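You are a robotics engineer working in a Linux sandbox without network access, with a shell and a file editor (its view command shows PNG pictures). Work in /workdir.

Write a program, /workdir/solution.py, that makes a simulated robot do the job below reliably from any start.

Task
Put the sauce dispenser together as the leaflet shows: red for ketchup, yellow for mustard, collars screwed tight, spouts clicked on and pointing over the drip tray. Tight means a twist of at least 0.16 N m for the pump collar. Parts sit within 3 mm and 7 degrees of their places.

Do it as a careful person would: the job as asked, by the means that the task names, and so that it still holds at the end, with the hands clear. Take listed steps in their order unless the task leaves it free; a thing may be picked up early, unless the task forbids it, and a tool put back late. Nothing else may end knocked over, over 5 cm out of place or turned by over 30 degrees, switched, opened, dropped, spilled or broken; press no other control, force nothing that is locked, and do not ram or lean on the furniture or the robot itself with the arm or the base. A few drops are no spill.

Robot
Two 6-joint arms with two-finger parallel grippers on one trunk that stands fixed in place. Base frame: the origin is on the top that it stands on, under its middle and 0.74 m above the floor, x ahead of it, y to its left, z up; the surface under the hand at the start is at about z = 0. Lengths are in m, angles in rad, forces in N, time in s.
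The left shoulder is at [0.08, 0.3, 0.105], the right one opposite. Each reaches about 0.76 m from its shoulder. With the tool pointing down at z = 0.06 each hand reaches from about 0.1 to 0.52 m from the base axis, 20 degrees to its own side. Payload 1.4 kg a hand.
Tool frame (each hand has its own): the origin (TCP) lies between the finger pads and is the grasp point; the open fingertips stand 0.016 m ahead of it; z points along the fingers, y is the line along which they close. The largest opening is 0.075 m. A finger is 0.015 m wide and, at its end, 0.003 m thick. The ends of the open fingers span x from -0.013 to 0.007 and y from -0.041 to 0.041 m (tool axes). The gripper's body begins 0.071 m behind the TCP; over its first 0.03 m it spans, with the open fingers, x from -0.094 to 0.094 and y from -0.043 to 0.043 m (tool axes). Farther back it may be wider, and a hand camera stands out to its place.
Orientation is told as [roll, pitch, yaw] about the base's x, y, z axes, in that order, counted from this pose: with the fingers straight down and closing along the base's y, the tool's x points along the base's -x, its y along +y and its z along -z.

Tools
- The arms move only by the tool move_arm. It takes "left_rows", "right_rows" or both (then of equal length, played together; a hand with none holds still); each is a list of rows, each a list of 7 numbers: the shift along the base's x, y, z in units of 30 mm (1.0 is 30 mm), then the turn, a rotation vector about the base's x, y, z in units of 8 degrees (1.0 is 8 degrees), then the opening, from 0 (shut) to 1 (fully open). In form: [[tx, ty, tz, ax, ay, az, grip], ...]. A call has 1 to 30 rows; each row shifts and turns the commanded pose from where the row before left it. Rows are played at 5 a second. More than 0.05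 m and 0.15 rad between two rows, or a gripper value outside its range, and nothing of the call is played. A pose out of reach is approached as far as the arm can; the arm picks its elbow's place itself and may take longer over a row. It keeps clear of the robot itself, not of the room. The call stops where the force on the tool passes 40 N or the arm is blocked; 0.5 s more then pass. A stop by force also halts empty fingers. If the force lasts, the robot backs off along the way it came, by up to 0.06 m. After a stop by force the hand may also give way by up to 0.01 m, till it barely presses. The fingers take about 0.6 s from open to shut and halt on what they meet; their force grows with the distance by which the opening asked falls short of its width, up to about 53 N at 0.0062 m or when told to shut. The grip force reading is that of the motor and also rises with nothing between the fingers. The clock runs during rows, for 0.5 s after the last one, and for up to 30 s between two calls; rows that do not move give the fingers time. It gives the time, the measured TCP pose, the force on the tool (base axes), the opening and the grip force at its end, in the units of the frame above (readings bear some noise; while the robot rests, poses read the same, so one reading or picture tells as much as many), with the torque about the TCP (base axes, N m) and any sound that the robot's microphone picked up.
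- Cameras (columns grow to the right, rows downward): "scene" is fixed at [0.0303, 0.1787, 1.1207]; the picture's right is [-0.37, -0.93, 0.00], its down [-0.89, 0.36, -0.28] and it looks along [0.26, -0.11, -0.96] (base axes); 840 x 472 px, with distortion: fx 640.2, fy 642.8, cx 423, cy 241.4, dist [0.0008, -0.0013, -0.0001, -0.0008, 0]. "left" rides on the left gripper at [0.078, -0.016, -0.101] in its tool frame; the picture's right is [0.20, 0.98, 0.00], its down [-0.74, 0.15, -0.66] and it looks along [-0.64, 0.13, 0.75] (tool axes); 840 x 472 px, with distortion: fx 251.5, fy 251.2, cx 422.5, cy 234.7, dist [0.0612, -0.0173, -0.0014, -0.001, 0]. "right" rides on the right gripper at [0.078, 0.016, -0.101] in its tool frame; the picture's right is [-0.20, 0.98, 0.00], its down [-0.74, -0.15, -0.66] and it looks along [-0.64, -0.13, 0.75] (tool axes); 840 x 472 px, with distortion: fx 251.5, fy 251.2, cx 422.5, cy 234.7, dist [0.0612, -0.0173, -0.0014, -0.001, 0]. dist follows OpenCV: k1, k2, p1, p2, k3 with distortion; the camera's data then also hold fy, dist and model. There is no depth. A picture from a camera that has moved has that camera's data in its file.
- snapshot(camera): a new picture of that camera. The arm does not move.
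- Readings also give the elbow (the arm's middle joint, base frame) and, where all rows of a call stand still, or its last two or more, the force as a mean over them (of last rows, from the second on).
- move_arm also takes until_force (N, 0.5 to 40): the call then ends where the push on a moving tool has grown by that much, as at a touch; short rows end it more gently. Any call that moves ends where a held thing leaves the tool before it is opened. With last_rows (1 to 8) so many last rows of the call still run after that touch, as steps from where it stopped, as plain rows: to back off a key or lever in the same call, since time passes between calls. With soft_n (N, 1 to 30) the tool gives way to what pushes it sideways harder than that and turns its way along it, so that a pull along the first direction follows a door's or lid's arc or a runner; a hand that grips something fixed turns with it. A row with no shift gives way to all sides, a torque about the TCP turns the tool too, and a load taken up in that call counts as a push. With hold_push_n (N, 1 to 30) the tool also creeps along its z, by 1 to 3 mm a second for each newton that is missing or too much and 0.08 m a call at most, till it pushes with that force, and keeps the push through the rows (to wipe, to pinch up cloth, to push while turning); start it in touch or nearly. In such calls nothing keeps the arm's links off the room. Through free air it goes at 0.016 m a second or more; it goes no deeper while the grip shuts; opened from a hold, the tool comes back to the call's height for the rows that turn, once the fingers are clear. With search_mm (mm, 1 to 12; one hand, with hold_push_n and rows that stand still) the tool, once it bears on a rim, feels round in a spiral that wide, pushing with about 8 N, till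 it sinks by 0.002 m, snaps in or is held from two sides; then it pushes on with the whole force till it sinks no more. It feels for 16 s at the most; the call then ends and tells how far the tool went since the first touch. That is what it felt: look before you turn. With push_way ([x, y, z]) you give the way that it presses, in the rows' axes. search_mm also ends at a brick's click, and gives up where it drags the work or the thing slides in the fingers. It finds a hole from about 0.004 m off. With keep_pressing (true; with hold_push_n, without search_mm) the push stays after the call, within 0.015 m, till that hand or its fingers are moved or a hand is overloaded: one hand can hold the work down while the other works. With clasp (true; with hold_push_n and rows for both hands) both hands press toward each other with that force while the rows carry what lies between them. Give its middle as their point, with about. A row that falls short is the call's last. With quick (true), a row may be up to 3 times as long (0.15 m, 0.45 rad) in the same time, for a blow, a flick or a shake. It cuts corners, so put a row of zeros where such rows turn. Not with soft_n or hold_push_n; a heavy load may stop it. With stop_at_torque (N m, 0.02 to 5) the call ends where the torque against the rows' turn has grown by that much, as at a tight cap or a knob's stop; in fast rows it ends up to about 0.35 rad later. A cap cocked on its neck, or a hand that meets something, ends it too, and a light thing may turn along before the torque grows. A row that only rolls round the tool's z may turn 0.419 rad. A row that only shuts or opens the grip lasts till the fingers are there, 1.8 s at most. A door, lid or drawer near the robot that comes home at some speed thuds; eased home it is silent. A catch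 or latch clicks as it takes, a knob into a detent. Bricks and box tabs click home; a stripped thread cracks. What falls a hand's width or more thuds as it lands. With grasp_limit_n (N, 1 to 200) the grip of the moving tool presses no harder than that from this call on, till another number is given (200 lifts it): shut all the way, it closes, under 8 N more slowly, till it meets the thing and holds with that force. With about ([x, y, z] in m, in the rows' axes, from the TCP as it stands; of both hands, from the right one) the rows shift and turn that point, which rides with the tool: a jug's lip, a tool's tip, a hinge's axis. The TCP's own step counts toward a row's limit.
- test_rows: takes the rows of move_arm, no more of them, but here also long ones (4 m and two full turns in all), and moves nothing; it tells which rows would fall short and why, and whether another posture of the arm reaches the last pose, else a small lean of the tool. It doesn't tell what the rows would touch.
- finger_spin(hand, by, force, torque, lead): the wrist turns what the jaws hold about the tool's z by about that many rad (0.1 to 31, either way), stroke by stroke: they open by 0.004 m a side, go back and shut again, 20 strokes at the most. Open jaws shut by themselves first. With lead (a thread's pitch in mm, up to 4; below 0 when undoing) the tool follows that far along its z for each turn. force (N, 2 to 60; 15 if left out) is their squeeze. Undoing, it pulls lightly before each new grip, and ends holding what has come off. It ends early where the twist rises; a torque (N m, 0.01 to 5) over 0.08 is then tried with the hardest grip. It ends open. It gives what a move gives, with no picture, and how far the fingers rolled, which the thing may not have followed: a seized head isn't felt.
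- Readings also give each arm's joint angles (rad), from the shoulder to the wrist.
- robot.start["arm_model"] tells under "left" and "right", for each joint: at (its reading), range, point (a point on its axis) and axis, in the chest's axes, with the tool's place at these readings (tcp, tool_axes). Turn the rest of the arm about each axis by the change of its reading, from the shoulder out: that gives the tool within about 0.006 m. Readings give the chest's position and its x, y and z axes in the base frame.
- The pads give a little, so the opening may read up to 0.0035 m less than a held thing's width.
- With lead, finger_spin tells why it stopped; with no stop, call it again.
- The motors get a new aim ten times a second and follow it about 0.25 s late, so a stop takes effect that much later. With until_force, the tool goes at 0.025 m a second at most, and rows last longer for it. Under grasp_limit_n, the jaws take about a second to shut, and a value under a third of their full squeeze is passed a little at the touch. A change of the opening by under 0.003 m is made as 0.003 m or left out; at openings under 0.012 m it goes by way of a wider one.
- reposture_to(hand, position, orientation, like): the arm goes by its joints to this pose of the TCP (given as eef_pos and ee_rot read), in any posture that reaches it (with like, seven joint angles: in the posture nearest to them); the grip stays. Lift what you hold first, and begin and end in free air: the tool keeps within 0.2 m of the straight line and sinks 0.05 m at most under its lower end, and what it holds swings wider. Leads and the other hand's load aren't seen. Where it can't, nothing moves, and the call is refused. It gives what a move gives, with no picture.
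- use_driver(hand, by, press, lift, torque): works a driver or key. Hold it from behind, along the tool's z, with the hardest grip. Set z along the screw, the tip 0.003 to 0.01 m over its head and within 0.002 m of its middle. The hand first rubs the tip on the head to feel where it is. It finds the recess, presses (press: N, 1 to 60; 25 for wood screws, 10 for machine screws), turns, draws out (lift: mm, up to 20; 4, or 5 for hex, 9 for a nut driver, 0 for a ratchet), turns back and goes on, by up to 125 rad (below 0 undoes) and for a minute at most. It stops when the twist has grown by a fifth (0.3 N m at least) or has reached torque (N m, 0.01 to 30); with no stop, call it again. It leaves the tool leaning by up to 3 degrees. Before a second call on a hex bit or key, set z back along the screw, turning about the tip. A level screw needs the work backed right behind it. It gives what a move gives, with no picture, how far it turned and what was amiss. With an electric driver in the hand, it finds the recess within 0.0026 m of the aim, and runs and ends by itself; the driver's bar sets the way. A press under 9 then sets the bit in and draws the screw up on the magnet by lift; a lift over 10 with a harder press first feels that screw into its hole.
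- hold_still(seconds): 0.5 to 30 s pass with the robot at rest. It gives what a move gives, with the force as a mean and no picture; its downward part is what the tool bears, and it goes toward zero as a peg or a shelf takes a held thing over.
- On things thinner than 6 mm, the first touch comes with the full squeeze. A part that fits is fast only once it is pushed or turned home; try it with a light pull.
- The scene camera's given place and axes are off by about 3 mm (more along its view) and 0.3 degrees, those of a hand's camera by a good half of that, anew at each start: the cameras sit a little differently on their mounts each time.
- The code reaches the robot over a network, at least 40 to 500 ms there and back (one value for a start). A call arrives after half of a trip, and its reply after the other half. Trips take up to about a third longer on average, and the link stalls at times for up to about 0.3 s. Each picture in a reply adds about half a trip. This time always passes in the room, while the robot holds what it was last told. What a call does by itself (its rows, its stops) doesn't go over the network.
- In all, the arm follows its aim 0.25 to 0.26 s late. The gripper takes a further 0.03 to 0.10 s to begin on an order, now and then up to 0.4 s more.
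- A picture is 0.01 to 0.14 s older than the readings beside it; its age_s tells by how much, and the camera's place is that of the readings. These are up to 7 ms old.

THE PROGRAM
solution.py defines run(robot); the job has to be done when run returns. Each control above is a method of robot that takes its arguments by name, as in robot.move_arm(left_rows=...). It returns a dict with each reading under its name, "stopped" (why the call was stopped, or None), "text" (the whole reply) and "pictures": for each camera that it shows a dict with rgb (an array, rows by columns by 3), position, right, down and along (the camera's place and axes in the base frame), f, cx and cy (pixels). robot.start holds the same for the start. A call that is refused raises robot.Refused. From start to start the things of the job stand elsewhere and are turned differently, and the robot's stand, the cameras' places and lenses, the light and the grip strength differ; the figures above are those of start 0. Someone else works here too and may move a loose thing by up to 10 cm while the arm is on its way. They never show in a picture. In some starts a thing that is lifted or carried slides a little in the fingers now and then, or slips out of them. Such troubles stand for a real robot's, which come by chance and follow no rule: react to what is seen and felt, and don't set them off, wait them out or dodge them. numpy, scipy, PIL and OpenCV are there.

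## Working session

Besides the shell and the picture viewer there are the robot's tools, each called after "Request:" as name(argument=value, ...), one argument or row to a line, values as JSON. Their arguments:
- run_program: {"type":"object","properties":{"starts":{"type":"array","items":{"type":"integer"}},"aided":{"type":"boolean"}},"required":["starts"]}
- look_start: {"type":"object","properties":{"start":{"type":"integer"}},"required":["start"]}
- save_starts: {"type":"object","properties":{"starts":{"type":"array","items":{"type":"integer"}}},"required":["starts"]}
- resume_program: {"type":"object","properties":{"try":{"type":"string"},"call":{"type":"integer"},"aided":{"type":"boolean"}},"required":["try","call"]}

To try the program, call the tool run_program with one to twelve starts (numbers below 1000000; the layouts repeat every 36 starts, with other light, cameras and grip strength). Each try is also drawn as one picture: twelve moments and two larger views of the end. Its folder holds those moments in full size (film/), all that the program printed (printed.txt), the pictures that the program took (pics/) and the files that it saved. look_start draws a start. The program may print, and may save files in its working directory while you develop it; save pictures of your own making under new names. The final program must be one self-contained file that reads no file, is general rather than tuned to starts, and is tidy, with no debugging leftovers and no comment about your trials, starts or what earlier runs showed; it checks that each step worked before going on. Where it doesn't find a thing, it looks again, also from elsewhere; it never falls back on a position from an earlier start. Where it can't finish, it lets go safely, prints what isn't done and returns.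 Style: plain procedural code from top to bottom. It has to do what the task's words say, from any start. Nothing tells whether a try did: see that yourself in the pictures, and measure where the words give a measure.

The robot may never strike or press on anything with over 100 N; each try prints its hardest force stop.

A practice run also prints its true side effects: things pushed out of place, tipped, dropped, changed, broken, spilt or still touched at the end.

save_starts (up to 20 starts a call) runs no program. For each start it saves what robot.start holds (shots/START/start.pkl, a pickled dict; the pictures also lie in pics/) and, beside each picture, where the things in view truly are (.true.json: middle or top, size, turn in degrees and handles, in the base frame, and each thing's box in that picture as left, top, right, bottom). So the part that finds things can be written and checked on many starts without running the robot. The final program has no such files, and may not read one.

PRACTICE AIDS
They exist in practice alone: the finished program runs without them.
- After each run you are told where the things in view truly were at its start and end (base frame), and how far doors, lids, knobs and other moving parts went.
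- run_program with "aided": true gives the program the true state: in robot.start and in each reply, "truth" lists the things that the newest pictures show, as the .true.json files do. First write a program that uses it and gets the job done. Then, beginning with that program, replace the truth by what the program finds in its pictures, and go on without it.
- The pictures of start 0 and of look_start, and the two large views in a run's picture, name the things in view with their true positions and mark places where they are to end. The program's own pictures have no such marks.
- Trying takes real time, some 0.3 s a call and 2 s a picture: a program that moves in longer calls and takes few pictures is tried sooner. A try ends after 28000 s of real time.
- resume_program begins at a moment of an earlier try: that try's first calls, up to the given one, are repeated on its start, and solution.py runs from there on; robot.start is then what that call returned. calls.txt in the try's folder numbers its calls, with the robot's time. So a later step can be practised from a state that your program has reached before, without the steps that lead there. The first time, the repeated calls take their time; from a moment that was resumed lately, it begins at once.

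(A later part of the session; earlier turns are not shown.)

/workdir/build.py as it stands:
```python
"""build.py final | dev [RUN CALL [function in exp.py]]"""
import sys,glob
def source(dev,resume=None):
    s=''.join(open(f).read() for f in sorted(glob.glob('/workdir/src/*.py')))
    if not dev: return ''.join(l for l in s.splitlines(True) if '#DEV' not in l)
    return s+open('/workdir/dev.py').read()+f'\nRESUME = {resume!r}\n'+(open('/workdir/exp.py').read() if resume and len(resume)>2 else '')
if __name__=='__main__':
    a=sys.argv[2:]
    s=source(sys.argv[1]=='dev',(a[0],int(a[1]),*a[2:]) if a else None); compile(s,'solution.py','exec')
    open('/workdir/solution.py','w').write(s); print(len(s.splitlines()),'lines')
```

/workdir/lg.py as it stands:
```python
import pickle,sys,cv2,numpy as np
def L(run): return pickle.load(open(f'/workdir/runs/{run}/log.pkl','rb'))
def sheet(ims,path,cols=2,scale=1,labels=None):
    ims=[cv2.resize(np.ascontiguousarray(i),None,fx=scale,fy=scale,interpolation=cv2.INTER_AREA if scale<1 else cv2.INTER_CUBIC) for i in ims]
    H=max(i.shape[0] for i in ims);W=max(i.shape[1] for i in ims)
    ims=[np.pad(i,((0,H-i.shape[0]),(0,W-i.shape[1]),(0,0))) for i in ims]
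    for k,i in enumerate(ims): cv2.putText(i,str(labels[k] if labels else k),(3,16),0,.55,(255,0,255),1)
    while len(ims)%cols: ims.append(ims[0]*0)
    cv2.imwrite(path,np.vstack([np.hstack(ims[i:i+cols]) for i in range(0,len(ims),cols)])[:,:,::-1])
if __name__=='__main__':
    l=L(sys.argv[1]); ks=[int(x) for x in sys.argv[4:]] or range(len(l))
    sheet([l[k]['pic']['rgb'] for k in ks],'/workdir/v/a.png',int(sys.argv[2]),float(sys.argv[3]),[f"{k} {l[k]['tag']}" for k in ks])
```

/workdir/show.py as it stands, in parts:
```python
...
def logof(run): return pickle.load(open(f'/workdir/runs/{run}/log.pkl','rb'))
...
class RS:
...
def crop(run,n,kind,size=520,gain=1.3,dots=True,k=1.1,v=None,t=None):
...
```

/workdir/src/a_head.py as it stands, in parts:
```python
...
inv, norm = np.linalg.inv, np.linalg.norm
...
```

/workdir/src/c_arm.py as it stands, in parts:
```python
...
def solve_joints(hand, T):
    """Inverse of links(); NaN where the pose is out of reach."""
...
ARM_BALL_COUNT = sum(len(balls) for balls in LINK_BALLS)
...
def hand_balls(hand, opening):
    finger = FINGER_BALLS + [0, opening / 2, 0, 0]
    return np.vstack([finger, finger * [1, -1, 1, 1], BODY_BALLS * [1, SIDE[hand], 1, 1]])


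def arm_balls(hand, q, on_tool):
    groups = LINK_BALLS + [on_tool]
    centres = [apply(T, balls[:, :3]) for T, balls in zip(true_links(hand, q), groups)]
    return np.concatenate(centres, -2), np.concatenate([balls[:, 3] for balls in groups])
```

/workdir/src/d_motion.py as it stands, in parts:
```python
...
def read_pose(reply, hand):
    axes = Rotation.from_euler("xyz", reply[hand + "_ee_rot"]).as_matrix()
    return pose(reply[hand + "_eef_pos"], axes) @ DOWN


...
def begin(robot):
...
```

```bash
cd /workdir; cat > lv.sh <<'E'
#!/bin/bash
# lv.sh RUN FROM TO [exclude pattern]
awk -v a=$2 -v b=$3 '{n=substr($1,2)+0; if(n>=a&&n<=b) print}' runs/$1/dbg.txt | grep -v "${4:-  found}" | sed -E 's/array//g; s/ +/ /g; s/([0-9]\.[0-9])[0-9]{2}\b/\1/g; s/pump //' | cut -c1-190
E
chmod +x lv.sh; ./lv.sh 019_start21 33 130;  ./lv.sh 019_start21 130 500 "found\|miss \|loose\|high\|lifted\|lowered\|refit"
```

```text
[33 60s] PICK tray left 1.73 tilt 0 0 at [0.4 0.4] to [0.2 0.0 0.0]
[36 73s] loose tray 0.72 0.84 [-1.1 -0.2 0. ] err [-2.5 0.3 1.2 -0.7]
[38 75s] loose tray 0.7 0.9 [ 1.3 -0.9 0. ] err [-1.2 -0.7 1.2 -0.4]
[39 76s] miss [ 0.8 -0.58 0.21 ]
[42 79s] lifted 2.4 held 0.79 [ 0.5 0.4 -0.7 -0.3 1.0 0.1] err [-2. -1. 1.8 -0.5]
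[44 85s] high bear 0.76 [ 0.2 -1.5 -0.0 -0.1 -0.3 0.1] same 0.62 0.20 rel (([-0.5, -1.6, -1.1]), 1) aim [0. 0. 0.]
[56 94s] lined 3 7 0.7 bear 0.75 [-1.1 -2.2 0.3 -0.2 -0.2 -0.1] same 0.87 0.43 rel (([-0.4, -1.6, -1.5]), 0)
[59 97s] sunk True [37.2, 33.5] [-1.1 2.2 -4.1] [-0.4 1.1 -4.1]
[59 97s] lowered [-1.1 2.2 0.8] [-0.9, 0.8, -0.9]
[62 100s] seated 0.87 [-0.3 1.3 0.7 1.0 -1.0 0.4] bear 0.75 [-1.5 -1.5 0.1 -0.2 -0.1 -0.2] ('drip tray', [0.2, 0.0, 0.0], 90.0, 2, [0.0, 0.0])
[62 100s] DONE tray front
[63 100s] PICK barrel left 1.09 tilt 24 24 at [0.1 0.0] to [0.3 0.1 0.0]
[66 105s] loose barrel 0.61 0.85 [-1.6 -2.3 -0.0] err [-2.7 -4.2 -0.5]
[69 108s] loose barrel 0.59 0.81 [ 0.5 -0.58 0. ] err [-2.1 -4.8 -0.5]
[70 109s] miss [ 0.0 -0.0 1.3]
[71 111s] SETBACK the fingers missed the barrel
[80 125s] set down [97.9, 95.4, 95.3, 95.2] [ 0.3 0.28 -0.0]
[83 128s] PICK barrel left 1.16 tilt 24 24 at [0.36 0.28] to [0.3 0.1 0.0]
[86 131s] loose barrel 0.66 0.92 [-4.6 1.61 0. ] err [-2.1 1.2 -0.5]
[89 134s] loose barrel 0.61 0.88 [-0.2 0.27 0. ] err [-2.4 1.5 -0.5]
[92 138s] miss [-0.2 -0.4 0.7]
[95 140s] lifted 34.3 held 0.85 [-0.1 0.3 0.2 0.11 0.3 -0.0] err [-2.4 0.9 -0.2]
[97 145s] high bear 0.86 [0.0 2.1 0.0 0.0 0.08 0.26 ] same 0.84 0.04 rel (([-0.8, -0.5, 0.9]), 1) aim [0. 0. 0.]
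[104 150s] lined 2 3 0.4 bear 0.86 [-0.3 1.3 -0.2 0.1 0.1 0.0] same 0.85 0.04 rel (([-0.7, -0.2, 0.1]), 1)
[107 153s] sunk True [201.0, 194.5] [-0.1 0.1 -7.2] [ 0.2 -0.2 -7.2]
[112 161s] lowered [-0.8 0.6 -0.2] [-0.3, -0.7, 0.5]
[115 164s] seated 0.79 [-0.4 -1.0 0.2 -0.3 -0.0 0. ] bear 0.77 [-0.7 0.5 -0.0 0.0 0.2 -0.0] ('barrel', [0.3, 0.1, 0.0], 75.0, 0, [0.0, 0.1])
[115 164s] DONE barrel red
[116 164s] PICK barrel right 1.33 tilt 24 24 at [ 0.4 -0.1] to [0.3 0.0 0.0]
[120 173s] loose barrel 0.67 0.86 [-0.6 -0.2 -0. ] err [-1.8 -1.2 -0.5]
[122 175s] loose barrel 0.57 0.81 [-1.0 2.0 0. ] err [-2.8 0.9 -0.5]
[125 178s] miss [ 0.0 0.1 -0.2]
[128 181s] lifted 34.3 held 0.81 [ 0.3 0.8 -0.2 0.8 0.2 -0.4] err [-2.5 -0.8 0.2]
[130 185s] high bear 0.80 [ 0.7 -0.8 0.8 0.0 -0.4 -0.1] same 0.79 0.09 rel (([ 0. , -0.2, 0.5]), 0) aim [0. 0. 0.]
[140 193s] lined 2 6 0.9 bear 0.79 [ 0.16 -0.0 0.9 0.0 -0.2 -0.1] same 0.80 0.14 rel (([-0.1, -0.9, 0.6]), 0)
[145 198s] sunk True [202.4, 202.1, 196.8, 190.8] [ -0.2 -0.9 -11.7] [ 0.2 -0.58 -11.7]
[152 208s] seated 0.82 [ 0.0 0.1 0.4 -0.0 0.1 -0. ] bear 0.77 [ 0.4 -0.0 0.4 0.2 -0.4 -0.0] ('barrel', [0.3, 0.0, 0.0], -61.0, 0, [0.0, 0.1])
[152 208s] DONE barrel yellow
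[153 208s] PICK ball right 1.7 tilt 12 35 at [ 0.5 -0.2] to [0.3 0.1 0.1]
[171 233s] lined 1 2 0.9 bear 0.72 [-0.5 0.8 2.4 0.3 -0.4 -0.3] same 0.80 0.14 rel (([-1.3, -4. , 1.2]), 23)
[172 234s] sunk True [] [0.5 0.2 4.5] [0.5 0.4 4.5]
[175 237s] mouth 0.84 bear 0.76 [ 0.6 -0.6 3.5 -0.0 0.2 -0.7]
[175 237s] DONE ball red
[176 237s] PICK ball right 1.98 tilt 12 24 at [ 0.4 -0.0] to [0.3 0.0 0.1]
[190 255s] lined 0 0 0.4 bear 0.78 [-0.1 0.4 1.6 0.0 -0.15 -0.1] same 0.80 0.14 rel (([-0.3, -0.9, 0.1]), 11)
[191 256s] sunk True [] [-0.44 -0.6 3.1] [-0.1 -0.6 3.1]
[194 260s] mouth 0.77 bear 0.79 [-0.4 0.3 1.2 0.1 -0.2 -0.0]
[194 260s] DONE ball yellow
[195 260s] PICK spring left 1.19 tilt 24 24 at [0.1 0.1] to [0.3 0.1 0.1]
[217 286s] lined 2 5 0.4 bear 0.74 [-1.0 -0.3 0.0 0.08 0.3 -0.0] same 0.69 0.12 rel (([ 0.1, -0.6, 0.3]), 2)
[221 290s] sunk True [166.3, 162.2, 156.8] [ 0.4 0.31 -10.0] [ 0.9 -0.3 -10.0]
[225 295s] mouth 0.8 bear 0.79 [-0.7 0.13 -0.1 -0.0 -0.1 -0.0]
[225 295s] DONE spring red
[226 295s] PICK spring left 1.45 tilt 24 24 at [0.4 0.24 ] to [0.3 0.0 0.1]
[256 326s] lined 3 12 0.8 bear 0.77 [-0.6 -0.3 0.8 0.0 0.1 0.4] same 0.78 0.11 rel (([ 0.7, -0.6, -1. ]), 1)
[260 330s] sunk True [164.5, 159.4, 155.0] [-0.2 -0.5 -9.9] [ 0.8 -0.5 -9.9]
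[264 335s] mouth 0.81 bear 0.78 [-0.2 0.0 0.6 -0.4 -0.3 0.1 ]
[264 335s] DONE spring yellow
[265 335s] PICK plunger right 1.39 tilt 35 35 at [ 0.3 -0.1] to [0.3 0.1 0.0]
[294 370s] lined 2 6 0.4 bear 0.72 [ 0.5 1.3 2.9 0.03 -0.7 -0.3] same 0.88 0.38 rel (([ 0.1, -1.3, 0.4]), 1)
[298 374s] sunk False [203.1, 203.5, 202.8] [2.9 5.3 5.2] [ 0.0 -0.3 5.2]
[309 383s] lined 2 6 1.0 bear 0.71 [-0.4 2.0 2.3 0.1 -0.75 -0.24 ] same 0.88 0.28 rel (([ 0.4, -2. , 1.4]), 1)
[312 386s] sunk True [203.4, 191.8] [ -0.0 0.1 -11.1] [ -0.6 -1.9 -11.1]
[316 391s] seated 0.92 [-0.6 -0.3 0.7 1.1 -0.4 -0. ] bear 0.73 [-0.5 -0.04 2.5 0.3 -0.4 -0.2] ('plunger', [0.3, 0.1, 0.1], -21.0, 0, [0.0, 0.1])
[316 391s] DONE plunger red
[317 391s] PICK plunger left 1.58 tilt 24 24 at [0.4 0.1] to [0.3 0.0 0.0]
[337 420s] lined 1 4 0.8 bear 0.72 [ 0.1 -0.5 0.0 -0.1 0.2 -0.0] same 0.93 0.40 rel (([-4.5, 2.8, 4.4]), 3)
[340 423s] sunk True [205.6, 193.7] [-1.3 1.4 -9.21 ] [ 0.6 0.3 -9.21 ]
[346 430s] seated 0.91 [-1.8 1.2 5.4 -1.2 -1.5 0. ] bear 0.77 [ 0.5 -0.4 -0.6 -0.6 -0.2 -0.3] ('plunger', [0.3, 0.0, 0.1], -147.0, 0, [0.0, 0.1])
[346 430s] SETBACK the plunger isn't in its place
[347 430s] PICK plunger right 1.34 tilt 24 24 at [0.3 0.0] to [0.3 0.0 0.0]
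[361 451s] slid? same 0.39 0.09
[367 456s] lined 1 3 0.9 bear 0.75 [-0.4 0.4 1.1 -0.0 -0.3 -0.0] same 0.89 0.13 rel (([-1.3, -1.5, 2.1]), 1)
[373 462s] sunk True [205.5, 204.6, 198.7, 198.8, 194.1] [ 0.62 -0.2 -7.7] [ 1.1 0.2 -7.7]
[378 468s] seated 0.89 [-1.29 -1.1 5.2 1.6 -1.5 -0. ] bear 0.80 [-0.0 0.1 0.46 0.2 -0.4 0.1] ('plunger', [0.3, 0.0, 0.1], -148.0, 0, [0.0, 0.1])
[378 468s] SETBACK the plunger isn't in its place
[379 468s] PICK plunger right 1.41 tilt 37 35 at [0.3 0.0] to [0.3 0.0 0.0]
[395 484s] slid? same 0.45 0.27
[399 487s] lined 1 1 0.5 bear 0.73 [-0.6 0.9 1.43 -0.3 0.0 -0.2] same 0.85 0.14 rel (([-2.1, -2.9, 0.3]), 2)
[403 491s] sunk True [200.0, 199.9, 194.8] [-0.4 0.0 -5.7] [ 0.1 -0.0 -5.7]
[408 497s] seated 0.91 [-0.4 -0.7 2.1 1.2 -1.2 -0. ] bear 0.81 [ 0.2 -0.4 1.0 0.1 -0.1 -0.3] ('plunger', [0.3, 0.0, 0.1], -148.0, 0, [0.0, 0.1])
[408 497s] DONE plunger yellow
[409 497s] PICK collar left 1.29 tilt 24 24 at [ 0.2 -0.12 ] to [0.3 0.1 0.1]
[422 522s] rod [-0.9 -1.0]
[427 526s] lined 1 2 0.3 bear 0.81 [-0.9 -0.93 0.1 0.3 -0.1 -0.0] same 0.74 0.03 rel (([ 1.1, 0.9, -0.9]), 1)
[431 530s] sunk True [183.3, 177.3, 174.3] [ 0.0 0.0 -7.6] [ 0.8 -0.5 -7.6]
[437 538s] seated 0.76 [ 0.3 0.1 9.2 -0.1 0.1 -0. ] bear 0.80 [-1.2 -0.1 0.4 0.1 -0.0 -0.0] ('collar', [0.35, 0.1, 0.1], 124.0, 0, [0.1, 0.1])
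[437 538s] DONE collar red
[437 538s] SCREW left 12 [-360. -240.] 1.73
[448 558s] stroke 8.2 10 11.3 [-0.04, -0.08, 0.08] [-3.9, 2.7, -0.4] 0.67 ('collar', [0.35, 0.1, 0.1], 124.0, 0, [0.1, 0.1]) bear 0.75
[457 577s] stroke 7.6 10 11.6 [0.05, -0.19, 0.11] [-4.2, 1.6, -0.1] 0.66 ('collar', [0.35, 0.1, 0.12], 7.0, 0, [0.1, 0.14]) bear 0.74
[466 596s] stroke 7.7 10 8.1 [-0.01, -0.14, 0.09] [-4.1, 1.8, -0.6] 0.69 ('collar', [0.35, 0.1, 0.1], -110.0, 0, [0.0, 0.1]) bear 0.74
[475 616s] stroke 7.0 10 10.2 [0.0, 0.0, 0.08] [-2.8, 2.1, 0.5] 0.64 ('collar', [0.35, 0.1, 0.1], 133.0, 0, [0.0, 0.1]) bear 0.74
[486 637s] stroke 6.0 10 10.1 [0.0, -0.27, 0.09] [-4.6, 2.8, -0.1] 0.70 ('collar', [0.35, 0.1, 0.1], 15.0, 0, [0.0, 0.1]) bear 0.76
[495 656s] stroke 5.5 10 10.2 [0.07, 0.04, 0.07] [-3.8, 2.2, 0.7] 0.66 ('collar', [0.35, 0.1, 0.1], -104.0, 0, [0.0, 0.1]) bear 0.71
```

```bash
cd /workdir && sed -i 's/ s\/(\[0-9\]\\.\[0-9\])\[0-9\]{2}\\b\/\\1\/g;//' lv.sh && cat lv.sh | tail -1; ./lv.sh 019_start21 500 900 "found" | sed -E "s/\('collar', \[[^]]*\],//" | cut -c1-150; ./lv.sh 019_start21 60 72 | tail -7
```

```text
awk -v a=$2 -v b=$3 '{n=substr($1,2)+0; if(n>=a&&n<=b) print}' runs/$1/dbg.txt | grep -v "${4:-  found}" | sed -E 's/array//g; s/ +/ /g; s/pump //' | cut -c1-190
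[504 675s] stroke 4.9 10 7.3 [0.07, 0.0, 0.1] [-4.1, 0.9, 0.0] 0.63  137.0, 0, [0.095, 0.135]) bear 0.70
[509 684s] refit dispenser [0.65 0.64 0.5 0.62 0.59 0.47 0.45 0.64 0.45]
[517 699s] stroke 3.1 10 9.0 [0.07, -0.07, 0.1] [-4.2, 1.8, 0.0] 0.68  20.0, 0, [0.094, 0.134]) bear 0.65
[524 710s] refit dispenser [0.64 0.59 0.49 0.54 0.56 0.59 0.44 0.55 0.53]
[532 726s] stroke 4.1 10 12.1 [0.03, -0.05, 0.09] [-4.2, 0.7, 0.3] 0.63  -100.0, 0, [0.093, 0.133]) bear 0.64
[542 740s] refit dispenser [0.63 0.59 0.51 0.63 0.57 0.51 0.54 0.55 0.45]
[550 749s] NOTE move_arm stopped in row 21 (left hand): the held thing left the tool; the commanded pose is now the measured one stopped in row 21 (le
[550 755s] stroke 3.7 10 1.0 [0.03, 0.03, 0.01] [0.4, -0.9, 0.5] 0.63  141.0, 0, [0.092, 0.132]) bear 0.63
[556 765s] refit dispenser [0.61 0.58 0.56 0.46 0.61 0.45 0.45 0.56 0.57]
[562 772s] NOTE move_arm stopped in row 23 (left hand): the held thing left the tool; the commanded pose is now the measured one stopped in row 23 (le
[562 778s] stroke 1.9 10 0.1 [-0.04, -0.02, -0.05] [-0.7, 0.4, 0.0] 0.61  124.0, 0, [0.092, 0.132]) bear 0.61
[569 789s] refit dispenser [0.61 0.61 0.6 0.59 0.46 0.48 0.48 0.62 0.49]
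[572 793s] NOTE move_arm stopped in row 20 (left hand): the held thing left the tool; the commanded pose is now the measured one stopped in row 20 (le
[572 798s] stroke 1.3 10 0.9 [0.02, 0.01, 0.05] [-0.1, -0.1, 0.0] 0.61  124.0, 0, [0.092, 0.132]) bear 0.61
[578 808s] refit dispenser [0.63 0.63 0.58 0.62 0.4 0.63 0.48 0.45 0.46]
[582 814s] NOTE move_arm stopped in row 15 (left hand): the held thing left the tool; the commanded pose is now the measured one stopped in row 15 (le
[582 818s] stroke 1.3 10 1.4 [0.12, 0.04, 0.01] [0.4, -0.6, 0.6] 0.61  124.0, 0, [0.092, 0.132]) bear 0.63
[592 833s] NOTE move_arm stopped in row 15 (left hand): the held thing left the tool; the commanded pose is now the measured one stopped in row 15 (le
[592 837s] stroke 0.8 10 0.4 [0.01, 0.06, -0.02] [0.6, -0.5, 0.9] 0.65  124.0, 0, [0.092, 0.132]) bear 0.66
[603 853s] NOTE move_arm stopped in row 16 (left hand): the held thing left the tool; the commanded pose is now the measured one stopped in row 16 (le
[603 858s] stroke 0.4 10 0.6 [0.01, 0.19, 0.03] [2.2, -1.0, 0.1] 0.64  124.0, 0, [0.092, 0.132]) bear 0.67
[613 873s] NOTE move_arm stopped in row 15 (left hand): the held thing left the tool; the commanded pose is now the measured one stopped in row 15 (le
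[613 877s] stroke -0.6 10 0.1 [-0.04, -0.03, -0.09] [0.3, 0.8, -0.7] 0.64  124.0, 0, [0.092, 0.132]) bear 0.74
[623 893s] NOTE move_arm stopped in row 15 (left hand): the held thing left the tool; the commanded pose is now the measured one stopped in row 15 (le
[623 897s] stroke -0.0 10 0.1 [-0.04, 0.01, -0.05] [-1.1, 0.7, -0.1] 0.68  124.0, 0, [0.092, 0.132]) bear 0.77
[633 912s] NOTE move_arm stopped in row 15 (left hand): the held thing left the tool; the commanded pose is now the measured one stopped in row 15 (le
[633 916s] stroke -0.8 10 0.3 [-0.01, 0.01, -0.04] [1.1, 0.0, 0.1] 0.64  124.0, 0, [0.092, 0.132]) bear 0.75
[637 919s] refit collar [0.51 0.58]
[639 925s] SETBACK the collar isn't tight
[639 925s] SCREW left 12 [-360. -240.] 1.73
[646 934s] refit dispenser [0.64 0.61 0.62 0.53 0.65 0.5 0.35 0.48 0.49]
[651 941s] NOTE move_arm stopped in row 15 (left hand): the held thing left the tool; the commanded pose is now the measured one stopped in row 15 (le
[651 945s] stroke -0.8 10 0.6 [0.0, 0.01, 0.0] [-0.8, -0.8, -0.1] 0.70  124.0, 0, [0.092, 0.132]) bear 0.64
[658 957s] refit dispenser [0.61 0.64 0.66 0.55 0.6 0.6 0.63 0.46 0.29]
[662 962s] NOTE move_arm stopped in row 21 (left hand): the held thing left the tool; the commanded pose is now the measured one stopped in row 21 (le
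[662 967s] stroke -0.3 10 0.2 [0.03, -0.01, -0.07] [0.8, -1.4, 0.5] 0.66  124.0, 0, [0.092, 0.132]) bear 0.61
[672 982s] NOTE move_arm stopped in row 21 (left hand): the held thing left the tool; the commanded pose is now the measured one stopped in row 21 (le
[672 987s] stroke -1.1 10 0.8 [0.0, 0.04, 0.03] [0.5, -0.9, 0.0] 0.67  124.0, 0, [0.092, 0.132]) bear 0.75
[682 1002s] NOTE move_arm stopped in row 25 (left hand): the held thing left the tool; the commanded pose is now the measured one stopped in row 25 (l
[682 1008s] stroke -0.6 10 0.8 [0.02, -0.03, -0.01] [-0.5, -1.8, -0.5] 0.63  124.0, 0, [0.092, 0.132]) bear 0.75
[692 1023s] NOTE move_arm stopped in row 15 (left hand): the held thing left the tool; the commanded pose is now the measured one stopped in row 15 (l
[692 1027s] stroke -0.6 10 0.6 [-0.04, 0.03, -0.02] [0.2, 0.6, -1.0] 0.62  124.0, 0, [0.092, 0.132]) bear 0.74
[702 1042s] NOTE move_arm stopped in row 21 (left hand): the held thing left the tool; the commanded pose is now the measured one stopped in row 21 (l
[702 1048s] stroke -0.5 10 0.9 [-0.01, 0.03, -0.02] [-1.1, -0.1, -0.5] 0.61  124.0, 0, [0.092, 0.132]) bear 0.76
[712 1062s] NOTE move_arm stopped in row 13 (left hand): the held thing left the tool; the commanded pose is now the measured one stopped in row 13 (l
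[712 1066s] stroke -0.8 10 1.0 [0.0, 0.02, -0.01] [-0.1, 0.2, 0.0] 0.63  124.0, 0, [0.092, 0.132]) bear 0.75
[723 1082s] NOTE move_arm stopped in row 15 (left hand): the held thing left the tool; the commanded pose is now the measured one stopped in row 15 (l
[723 1086s] stroke -0.7 10 5.6 [0.06, 0.04, -0.02] [1.1, -0.5, 1.2] 0.67  124.0, 0, [0.092, 0.132]) bear 0.76
[724 1086s] NOTE reposture_to stopped (left hand): the held thing left the tool; the commanded pose is now the measured one stopped (left hand): the h
[735 1111s] stroke 0.1 10 6.6 [-0.02, -0.07, 0.13] [-4.6, -0.2, -0.4] 0.63  124.0, 0, [0.092, 0.132]) bear 0.75
[745 1131s] stroke -0.4 10 8.2 [0.01, -0.15, 0.2] [-5.1, 0.7, 0.4] 0.61  124.0, 0, [0.092, 0.132]) bear 0.77
[755 1151s] stroke 0.0 10 8.5 [-0.03, -0.15, 0.25] [-5.0, 0.3, 0.0] 0.64  124.0, 0, [0.092, 0.132]) bear 0.75
[760 1158s] DONE tighten red
[761 1158s] PICK collar left 1.79 tilt 24 24 at [0.136 0.422] to [0.347 0.007 0.104]
[764 1165s] loose collar 0.57 0.77 [-5.879 2.977 0. ] err [-7.7 4.7 -0. ]
[772 1173s] loose collar 0.59 0.64 [ 0.489 -1.992 0. ] err [-7.2 2.7 -0. ]
[775 1175s] NOTE move_arm None left hand out of reach, approached as far as the arm can: row 1 (row 1: the arm would meet the robot's body; short by 0
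[776 1176s] NOTE move_arm None left hand out of reach, approached as far as the arm can: row 1 (row 1: the arm would meet the robot's body; short by 0
[777 1177s] NOTE move_arm None left hand out of reach, approached as far as the arm can: row 1 (row 1: the arm would meet the robot's body; short by 0
[778 1178s] NOTE move_arm None left hand out of reach, approached as far as the arm can: row 1 (row 1: the arm would meet the robot's body; short by 0
[778 1179s] miss [-3.598 2.406 0.137]
[778 1179s] SETBACK the hand can't get to the collar
[781 1182s] PICK collar left 2.73 tilt 24 24 at [0.131 0.423] to [0.347 0.007 0.104]
[784 1186s] loose collar 0.28 0.68 [-1.904 -0.394 0. ] err [-9.1 2.3 -0. ]
[787 1189s] NOTE move_arm None left hand out of reach, approached as far as the arm can: row 4 (row 4: the arm would meet the robot's body; short by 0
[788 1190s] loose collar 0.38 0.7 [1.491 0.39 0. ] err [-7.6 2.7 -0. ]
[789 1190s] NOTE move_arm None left hand out of reach, approached as far as the arm can: row 1 (row 1: the arm would meet the robot's body; short by 0
[790 1191s] NOTE move_arm None left hand out of reach, approached as far as the arm can: row 1 (row 1: the arm would meet the robot's body; short by 0
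[791 1192s] NOTE move_arm None left hand out of reach, approached as far as the arm can: row 1 (row 1: the arm would meet the robot's body; short by 0
[792 1193s] NOTE move_arm None left hand out of reach, approached as far as the arm can: row 1 (row 1: the arm would meet the robot's body; short by 0
[793 1194s] NOTE move_arm None left hand out of reach, approached as far as the arm can: row 1 (row 1: the arm would meet the robot's body; short by 0
[794 1194s] NOTE move_arm None left hand out of reach, approached as far as the arm can: row 1 (row 1: the arm would meet the robot's body; short by 0
[794 1195s] miss [-0.055 5.91 -7.285]
[794 1195s] SETBACK the hand can't get to the collar
[797 1198s] PICK collar left 2.9 tilt 35 35 at [0.13 0.423] to [0.347 0.007 0.104]
[799 1199s] NOTE move_arm None left hand out of reach, approached as far as the arm can: row 30 (row 30: the arm would meet the robot's body; short by
[801 1207s] loose collar 0.64 0.72 [ 1.811 -0.757 0. ] err [-5.8 1.9 -0. ]
[808 1213s] NOTE move_arm None left hand out of reach, approached as far as the arm can: row 3 (row 3: the arm would meet the robot's body; short by 0
[809 1215s] loose collar 0.6 0.69 [1.029 1.067 0. ] err [-4.8 3. -0. ]
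[815 1222s] NOTE move_arm None left hand out of reach, approached as far as the arm can: row 2 (row 2: the arm would meet the robot's body; short by 0
[815 1223s] miss [ 7.257 1.767 -20.346]
[815 1223s] SETBACK the hand can't get to the collar
[817 1224s] NOTE move_arm None left hand out of reach, approached as far as the arm can: row 3 (row 3: joint 4 at its end (1 is at the shoulder); shor
[818 1226s] PICK collar left 3.1 tilt 35 35 at [0.133 0.423] to [0.347 0.007 0.104]
[821 1228s] loose collar 0.63 0.7 [-0.852 -0.951 0. ] err [-5.6 2.1 -0. ]
[828 1236s] NOTE move_arm None left hand out of reach, approached as far as the arm can: row 3 (row 3: the arm would meet the robot's body; short by 0
[829 1237s] loose collar 0.59 0.63 [0.639 0.574 0. ] err [-5. 2.6 -0. ]
[830 1237s] NOTE move_arm None left hand out of reach, approached as far as the arm can: row 2 (row 2: the arm would meet the robot's body; short by 0
[831 1238s] NOTE move_arm None left hand out of reach, approached as far as the arm can: row 3 (row 3: the arm would meet the robot's body; short by 0
[832 1239s] NOTE move_arm None left hand out of reach, approached as far as the arm can: row 3 (row 3: the arm would meet the robot's body; short by 0
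[833 1240s] NOTE move_arm None left hand out of reach, approached as far as the arm can: row 3 (row 3: the arm would meet the robot's body; short by 0
[834 1242s] NOTE move_arm None left hand out of reach, approached as far as the arm can: row 3 (row 3: the arm would meet the robot's body; short by 0
[835 1243s] NOTE move_arm None left hand out of reach, approached as far as the arm can: row 3 (row 3: the arm would meet the robot's body; short by 0
[835 1244s] miss [ -1.282 13.938 -28.44 ]
[835 1244s] SETBACK the hand can't get to the collar
[837 1245s] NOTE move_arm None left hand out of reach, approached as far as the arm can: row 1 (row 1: joint 4 at its end (1 is at the shoulder); shor
[838 1246s] PICK collar left 3.18 tilt 24 24 at [0.133 0.423] to [0.347 0.007 0.104]
[841 1250s] loose collar 0.61 0.65 [ 0.404 -0.883 0. ] err [-4.6 1.7 -0. ]
[849 1262s] loose collar 0.58 0.65 [-0.274 -0.071 0. ] err [-4.9 1.7 -0. ]
[851 1264s] NOTE move_arm None left hand out of reach, approached as far as the arm can: row 1 (row 1: the arm would meet the robot's body; short by 0
[852 1264s] NOTE move_arm None left hand out of reach, approached as far as the arm can: row 1 (row 1: the arm would meet the robot's body; short by 0
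[853 1265s] NOTE move_arm None left hand out of reach, approached as far as the arm can: row 1 (row 1: the arm would meet the robot's body; short by 0
[854 1266s] NOTE move_arm None left hand out of reach, approached as far as the arm can: row 1 (row 1: the arm would meet the robot's body; short by 0
[855 1267s] NOTE move_arm None left hand out of reach, approached as far as the arm can: row 1 (row 1: the arm would meet the robot's body; short by 0
[855 1268s] miss [-19.849 29.265 4.145]
[855 1268s] SETBACK the hand can't get to the collar
[857 1269s] NOTE move_arm None left hand out of reach, approached as far as the arm can: row 1 (row 1: the arm would meet the robot's body; short by 0
[858 1270s] PICK collar left 3.84 tilt 24 24 at [0.133 0.422] to [0.347 0.007 0.104]
[860 1271s] NOTE move_arm None left hand out of reach, approached as far as the arm can: row 21 (row 21: the arm would meet the robot's body; short by
[861 1276s] loose collar 0.54 0.79 [-1.746 1.778 0. ] err [-6.6 3.4 -0. ]
[862 1276s] NOTE move_arm None left hand out of reach, approached as far as the arm can: row 1 (row 1: the arm would meet the robot's body; short by 0
[863 1277s] NOTE move_arm None left hand out of reach, approached as far as the arm can: row 1 (row 1: the arm would meet the robot's body; short by 0
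[864 1278s] NOTE move_arm None left hand out of reach, approached as far as the arm can: row 1 (row 1: the arm would meet the robot's body; short by 0
[865 1278s] NOTE move_arm None left hand out of reach, approached as far as the arm can: row 1 (row 1: the arm would meet the robot's body; short by 0
[866 1279s] NOTE move_arm None left hand out of reach, approached as far as the arm can: row 1 (row 1: the arm would meet the robot's body; short by 0
[867 1280s] NOTE move_arm None left hand out of reach, approached as far as the arm can: row 1 (row 1: the arm would meet the robot's body; short by 0
[868 1281s] NOTE move_arm None left hand out of reach, approached as far as the arm can: row 3 (row 3: the arm would meet the robot's body; short by 0
[869 1282s] loose collar 0.53 0.82 [1.962 5.73 0. ] err [-6.7 3.2 -0. ]
[875 1294s] miss [-24.848 42.676 22.333]
[875 1294s] SETBACK the hand can't get to the collar
[877 1295s] NOTE move_arm None left hand out of reach, approached as far as the arm can: row 5 (row 5: the arm would meet the robot's body; short by 0
[878 1300s] cpu 40
[62 100s] seated 0.87 [-0.364 1.381 0.738 1.057 -1.011 0.404] bear 0.75 [-1.501 -1.526 0.192 -0.268 -0.148 -0.274] ('drip tray', [0.265, 0.071, 0.019], 90.0, 2, [0.004, 0.033])
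[62 100s] DONE tray front
[63 100s] PICK barrel left 1.09 tilt 24 24 at [0.149 0.021] to [0.349 0.127 0.031]
[66 105s] loose barrel 0.61 0.85 [-1.611 -2.326 -0.001] err [-2.7 -4.2 -0.5]
[69 108s] loose barrel 0.59 0.81 [ 0.529 -0.58 0. ] err [-2.1 -4.8 -0.5]
[70 109s] miss [ 0.071 -0.033 1.389]
[71 111s] SETBACK the fingers missed the barrel
```

```bash
cd /workdir && ./lv.sh 019_start4 33 420 "found\|miss \|loose\|lifted\|lowered\|refit\|high" | cut -c1-170 | sed -n '1,200p' | grep -v "seated\|mouth" | cut -c1-165 | tail -42; python3 - <<'E'
from cp import *
lg=logof('019_start21'); c=lg['calls']
print([(n,c[n][2].get('left_opening'),c[n][2].get('left_grasp_force')) for n in (70,71,72,73)])
begin(RS(c[0][2]))
for n,x in enumerate(c):
    if isinstance(x[2],dict) and "meet the robot" in x[2]['text'] and n%3==0:
        q=solve_joints('left',read_pose(x[2],'left')); ce,r=arm_balls('left',q[None],hand_balls('left',x[2]['left_opening']))
        d=norm(ce[0,ARM_BALL_COUNT:,None]-ce[0,:6],axis=2)-r[ARM_BALL_COUNT:,None]-r[:6]; i=np.unravel_index(d.argmin(),d.shape)
        print(n,q.round(2),round(d.min()*1e3),i[0]-24,i[1])
E
```

```text
[77 118s] PICK barrel left 1.25 tilt 24 24 at [0.441 0.235] to [0.393 0.085 0.031]
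[94 138s] lined 1 2 0.9 bear 0.77 [-1.116 1.438 -1.316 0.343 0.008 0.023] same 0.77 0.10 rel (([ 0.5, -0.5, -0.2]), 1)
[99 143s] sunk True [207.5, 201.7, 200.6, 195.6] [-0.514 0.781 -7.936] [-0.303 0.628 -7.936]
[107 154s] DONE barrel red
[108 154s] PICK barrel right 1.17 tilt 24 24 at [ 0.298 -0.163] to [ 0.387 -0.035 0.031]
[132 181s] lined 2 4 0.7 bear 0.82 [-0.954 -0.004 -0.736 -0.021 -0.557 -0.006] same 0.49 0.61 rel (([0.6, 0.6, 3.2]), 1)
[137 186s] sunk True [202.5, 201.3, 201.2, 194.1] [ 0.092 0.183 -7.197] [-0.581 -0.061 -7.197]
[145 196s] DONE barrel yellow
[146 196s] PICK ball right 1.55 tilt 12 35 at [ 0.369 -0.231] to [0.393 0.085 0.128]
[162 217s] lined 1 1 0.2 bear 0.75 [-1.534 0.637 0.206 -0.375 -0.126 -0.411] same 0.49 0.61 rel (([-1.6, -2. , 1.7]), 22)
[163 218s] sunk True [] [-0.182 -0.296 4.243] [-0.124 -0.335 4.243]
[166 221s] DONE ball red
[167 221s] PICK ball right 1.6 tilt 24 24 at [ 0.56 -0.321] to [ 0.387 -0.035 0.128]
[188 247s] lined 1 1 0.8 bear 0.76 [-2.079 0.951 -0.768 -0.096 -0.14 0.133] same 0.49 0.61 rel (([-4.2, -3. , 2. ]), 2)
[189 248s] sunk True [] [-0.139 -1.178 2.266] [-0.763 -0.597 2.266]
[192 250s] DONE ball yellow
[193 250s] PICK spring left 2.75 tilt 45 45 at [0.548 0.044] to [0.393 0.085 0.108]
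[211 277s] slid? same 0.28 0.12
[252 313s] lined 7 32 3.9 bear 0.67 [-1.391 0.445 0.451 1.611 0.282 0.568] held 0.70 [ 3.222 1.334 -5.353 -0.156 -1.944 0.073] rel (([-5.2, 6.1, 7.3]), 7)
[259 319s] sunk False [157.0, 154.6, 154.5, 152.0, 151.9, 151.6] [-2.553 1.205 -2.214] [-1.341 0.809 -2.214]
[302 355s] lined 7 32 5.1 bear 0.67 [-1.342 0.506 -0.993 0.548 0.042 0.276] same 0.47 0.04 rel (([-5.2, 4.7, 9.4]), 9)
[302 355s] SETBACK the spring can't be lined up
[314 371s] set down [36.2, 35.8] [0.403 0.239 0.008]
[317 374s] PICK spring left 1.24 tilt 24 24 at [0.403 0.239] to [0.393 0.085 0.108]
[329 385s] NOTE move_arm stopped in row 5 (left hand): the held thing left the tool; the commanded pose is now the measured one stopped in row 5 (left hand): the hel
[329 386s] SETBACK the spring slipped out of the fingers
[333 390s] PICK spring right 2.78 tilt 45 45 at [ 0.552 -0.052] to [0.393 0.085 0.108]
[361 424s] lined 2 7 1.0 bear 0.71 [-1.159 -1.296 0.413 0.225 0.056 -0.491] same 0.70 0.09 rel (([ 0.8, 0.6, -0.5]), 1)
[367 430s] sunk False [166.4, 163.8, 162.1, 162.0, 161.7] [-0.054 1.066 -0.512] [-0.312 0.323 -0.512]
[381 441s] lined 2 8 1.1 bear 0.69 [-1.857 -0.458 0.36 0.214 0.06 -0.366] same 0.70 0.07 rel (([0.2, 0.9, 0. ]), 2)
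[386 445s] sunk False [164.8, 162.5, 162.3, 162.0] [-0.736 -0.342 -0.332] [-1.101 -0.468 -0.332]
[395 452s] lined 1 4 1.0 bear 0.71 [-0.818 -1.051 0.465 0.269 0.108 -0.43 ] same 0.73 0.05 rel (([0.2, 0.9, 0. ]), 1)
[401 458s] sunk True [167.5, 165.3, 165.1, 157.6, 157.1] [ 0.428 1.146 -5.831] [ 1.519 0.816 -5.831]
[405 462s] DONE spring red
[406 462s] PICK spring left 1.49 tilt 24 24 at [0.435 0.217] to [ 0.387 -0.035 0.108]
[414 475s] SETBACK the spring is no longer where it was
[415 475s] SETBACK no hand can reach the spring
[416 475s] SETBACK no hand can reach the spring
[417 475s] SETBACK no hand can reach the spring
[418 475s] SETBACK no hand can reach the spring
[419 475s] SETBACK no hand can reach the spring
[420 482s] cpu 32
[(70, 0.0665, 0.1), (71, 0.0432, 49.8), (72, 0.0432, 50.0), (73, 0.0432, 49.9)]
777 [ 0.79 -0.67  2.6   0.95  0.3   0.74] 2 -17 0
789 [ 0.78 -0.41  2.45  1.27  0.37  1.86] -1 -19 0
792 [ 0.78 -0.41  2.45  1.27  0.37  1.86] -1 -19 0
828 [ 1.36 -0.49  2.42  1.32 -0.55 -1.64] 1 -3 1
831 [ 1.33 -0.47  2.42  1.32 -0.56 -1.62] 1 -3 1
834 [ 1.31 -0.47  2.42  1.33 -0.57 -1.63] 1 -3 1
852 [ 0.92 -0.4   2.48  1.17 -0.42 -1.49] -4 -5 0
855 [ 0.92 -0.4   2.48  1.17 -0.42 -1.48] -4 -5 0
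864 [ 0.54 -0.75  2.58  1.05  0.31  0.93] -13 -17 0
867 [ 0.54 -0.75  2.58  1.05  0.31  0.93] -13 -17 0
```

```bash
cd /workdir && ./lv.sh 019_start4 108 126 | cut -c1-150;  ./lv.sh 019_start4 193 215 | cut -c1-150; ./lv.sh 019_start4 317 330 | cut -c1-120; cat > t.py <<'E'
from show import *
run='019_start4'; lg=logof(run)
L=[(m['n'],m['tag']) for m in lg['views'] if 193<m['n']<330]; print(L)
ns=[n for n,t in L]
ims=[crop(run,n,'spring',330,1.3,k=1.4) for n in ns][:10]
run='019_start21'; lg=logof(run)
L=[m['n'] for m in lg['views'] if 317<m['n']<350]; print(L)
ims+=[crop(run,n,'plunger',330,1.3,k=1.1) for n in L[1:]][:5]
sheet(ims,'v/a.png',5,1,[str(n) for n in ns[:10]+L[1:6]])
E
python3 t.py
```

```text
[108 154s] PICK barrel right 1.17 tilt 24 24 at [ 0.298 -0.163] to [ 0.387 -0.035 0.031]
[112 162s] loose barrel 0.67 0.85 [-2.115 -0.234 0. ] err [-3.2 0.1 -0.5]
[114 164s] loose barrel 0.67 0.86 [-0.321 0.551 0. ] err [-3.5 0.7 -0.5]
[119 169s] miss [0.48 0.288 0.801]
[122 172s] lifted 34.1 held 0.86 [ 0.123 -0.679 -0.461 -0.115 0.16 0.069] err [-3.2 0.9 0.6]
[124 176s] high bear 0.83 [-0.336 -0.157 -0.696 -0.004 -0.471 -0.029] same 0.47 0.49 rel (([ 0.3, -0.1, 3.3]), 1) aim [0. 0. 0.]
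[193 250s] PICK spring left 2.75 tilt 45 45 at [0.548 0.044] to [0.393 0.085 0.108]
[197 261s] loose spring 0.38 0.66 [-2.173 1.081 0. ] err [-3.2 -1.9 -0. ]
[201 265s] loose spring 0.31 0.67 [-0.354 -0.53 0. ] err [-3.5 -2.4 -0. ]
[206 270s] miss [ 0.221 -0.122 0.542]
[209 273s] refit spring [0.4 0.5 0.52 0.33 0.46]
[209 273s] lifted 25.2 held 0.52 [-3.311 1.228 -7.234 -0.037 -4.744 -0.041] err [-4.8 -1. 7.7]
[211 277s] refit dispenser [0.6 0.75 0.68 0.62 0.55 0.47 0.49]
[211 277s] slid? same 0.28 0.12
[211 277s] high bear 0.75 [-2.659 0.151 -1.049 0.688 -0.012 0.754] held 0.70 [ 3.222 1.334 -5.353 -0.156 -1.944 0.073] rel (([-4.1, 4.9, 9. ]), 5) aim
[317 374s] PICK spring left 1.24 tilt 24 24 at [0.403 0.239] to [0.393 0.085 0.108]
[320 377s] loose spring 0.57 0.74 [4.983 0.351 0. ] err [-4.3 1.9 -0. ]
[325 381s] loose spring 0.57 0.76 [-0.303 -1.607 0. ] err [-4.6 0.3 -0. ]
[327 384s] miss [-0.045 0.067 -0.427]
[329 385s] NOTE move_arm stopped in row 5 (left hand): the held thing left the tool; the commanded pose is now the measu
[329 386s] SETBACK the spring slipped out of the fingers
[(197, 'loose'), (201, 'loose'), (209, 'held'), (211, 'held'), (211, 'high'), (248, 'hover'), (261, 'high'), (298, 'hover'), (320, 'loose'), (325, 'loose')]
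[321, 324, 328, 330, 337, 346]
```

View /workdir/v/a.png

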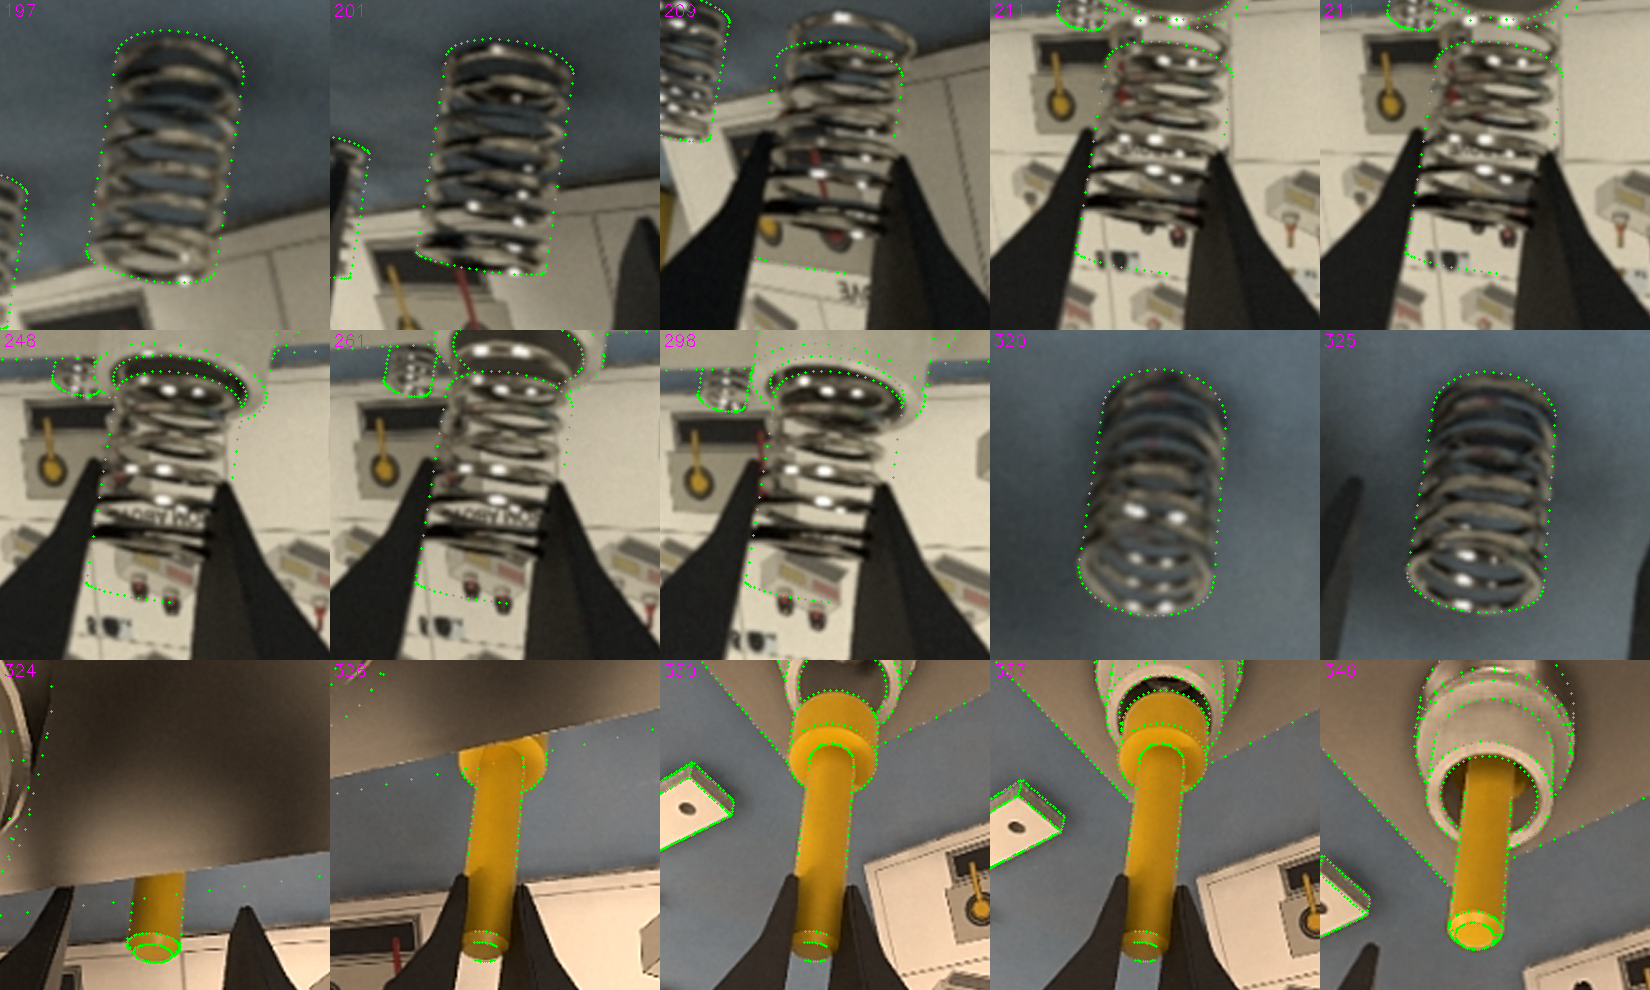

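```bash
cd /workdir && cat > t.py <<'E'
from show import *
run='019_start4'
ims=[crop(run,n,'spring',500,1.6,k=1.15,dots=False) for n in (201,325)]
run='019_start21'; lg=logof(run)
L=[m['n'] for m in lg['views'] if 195<m['n']<240 and m['tag']=='held']; print(L)
ims+=[crop(run,n,'spring',500,1.3,k=1.15,dots=False) for n in L[:1]]
sheet(ims,'v/a.png',3,1,['','',''])
E
python3 t.py
```

```text
[206, 237]
```

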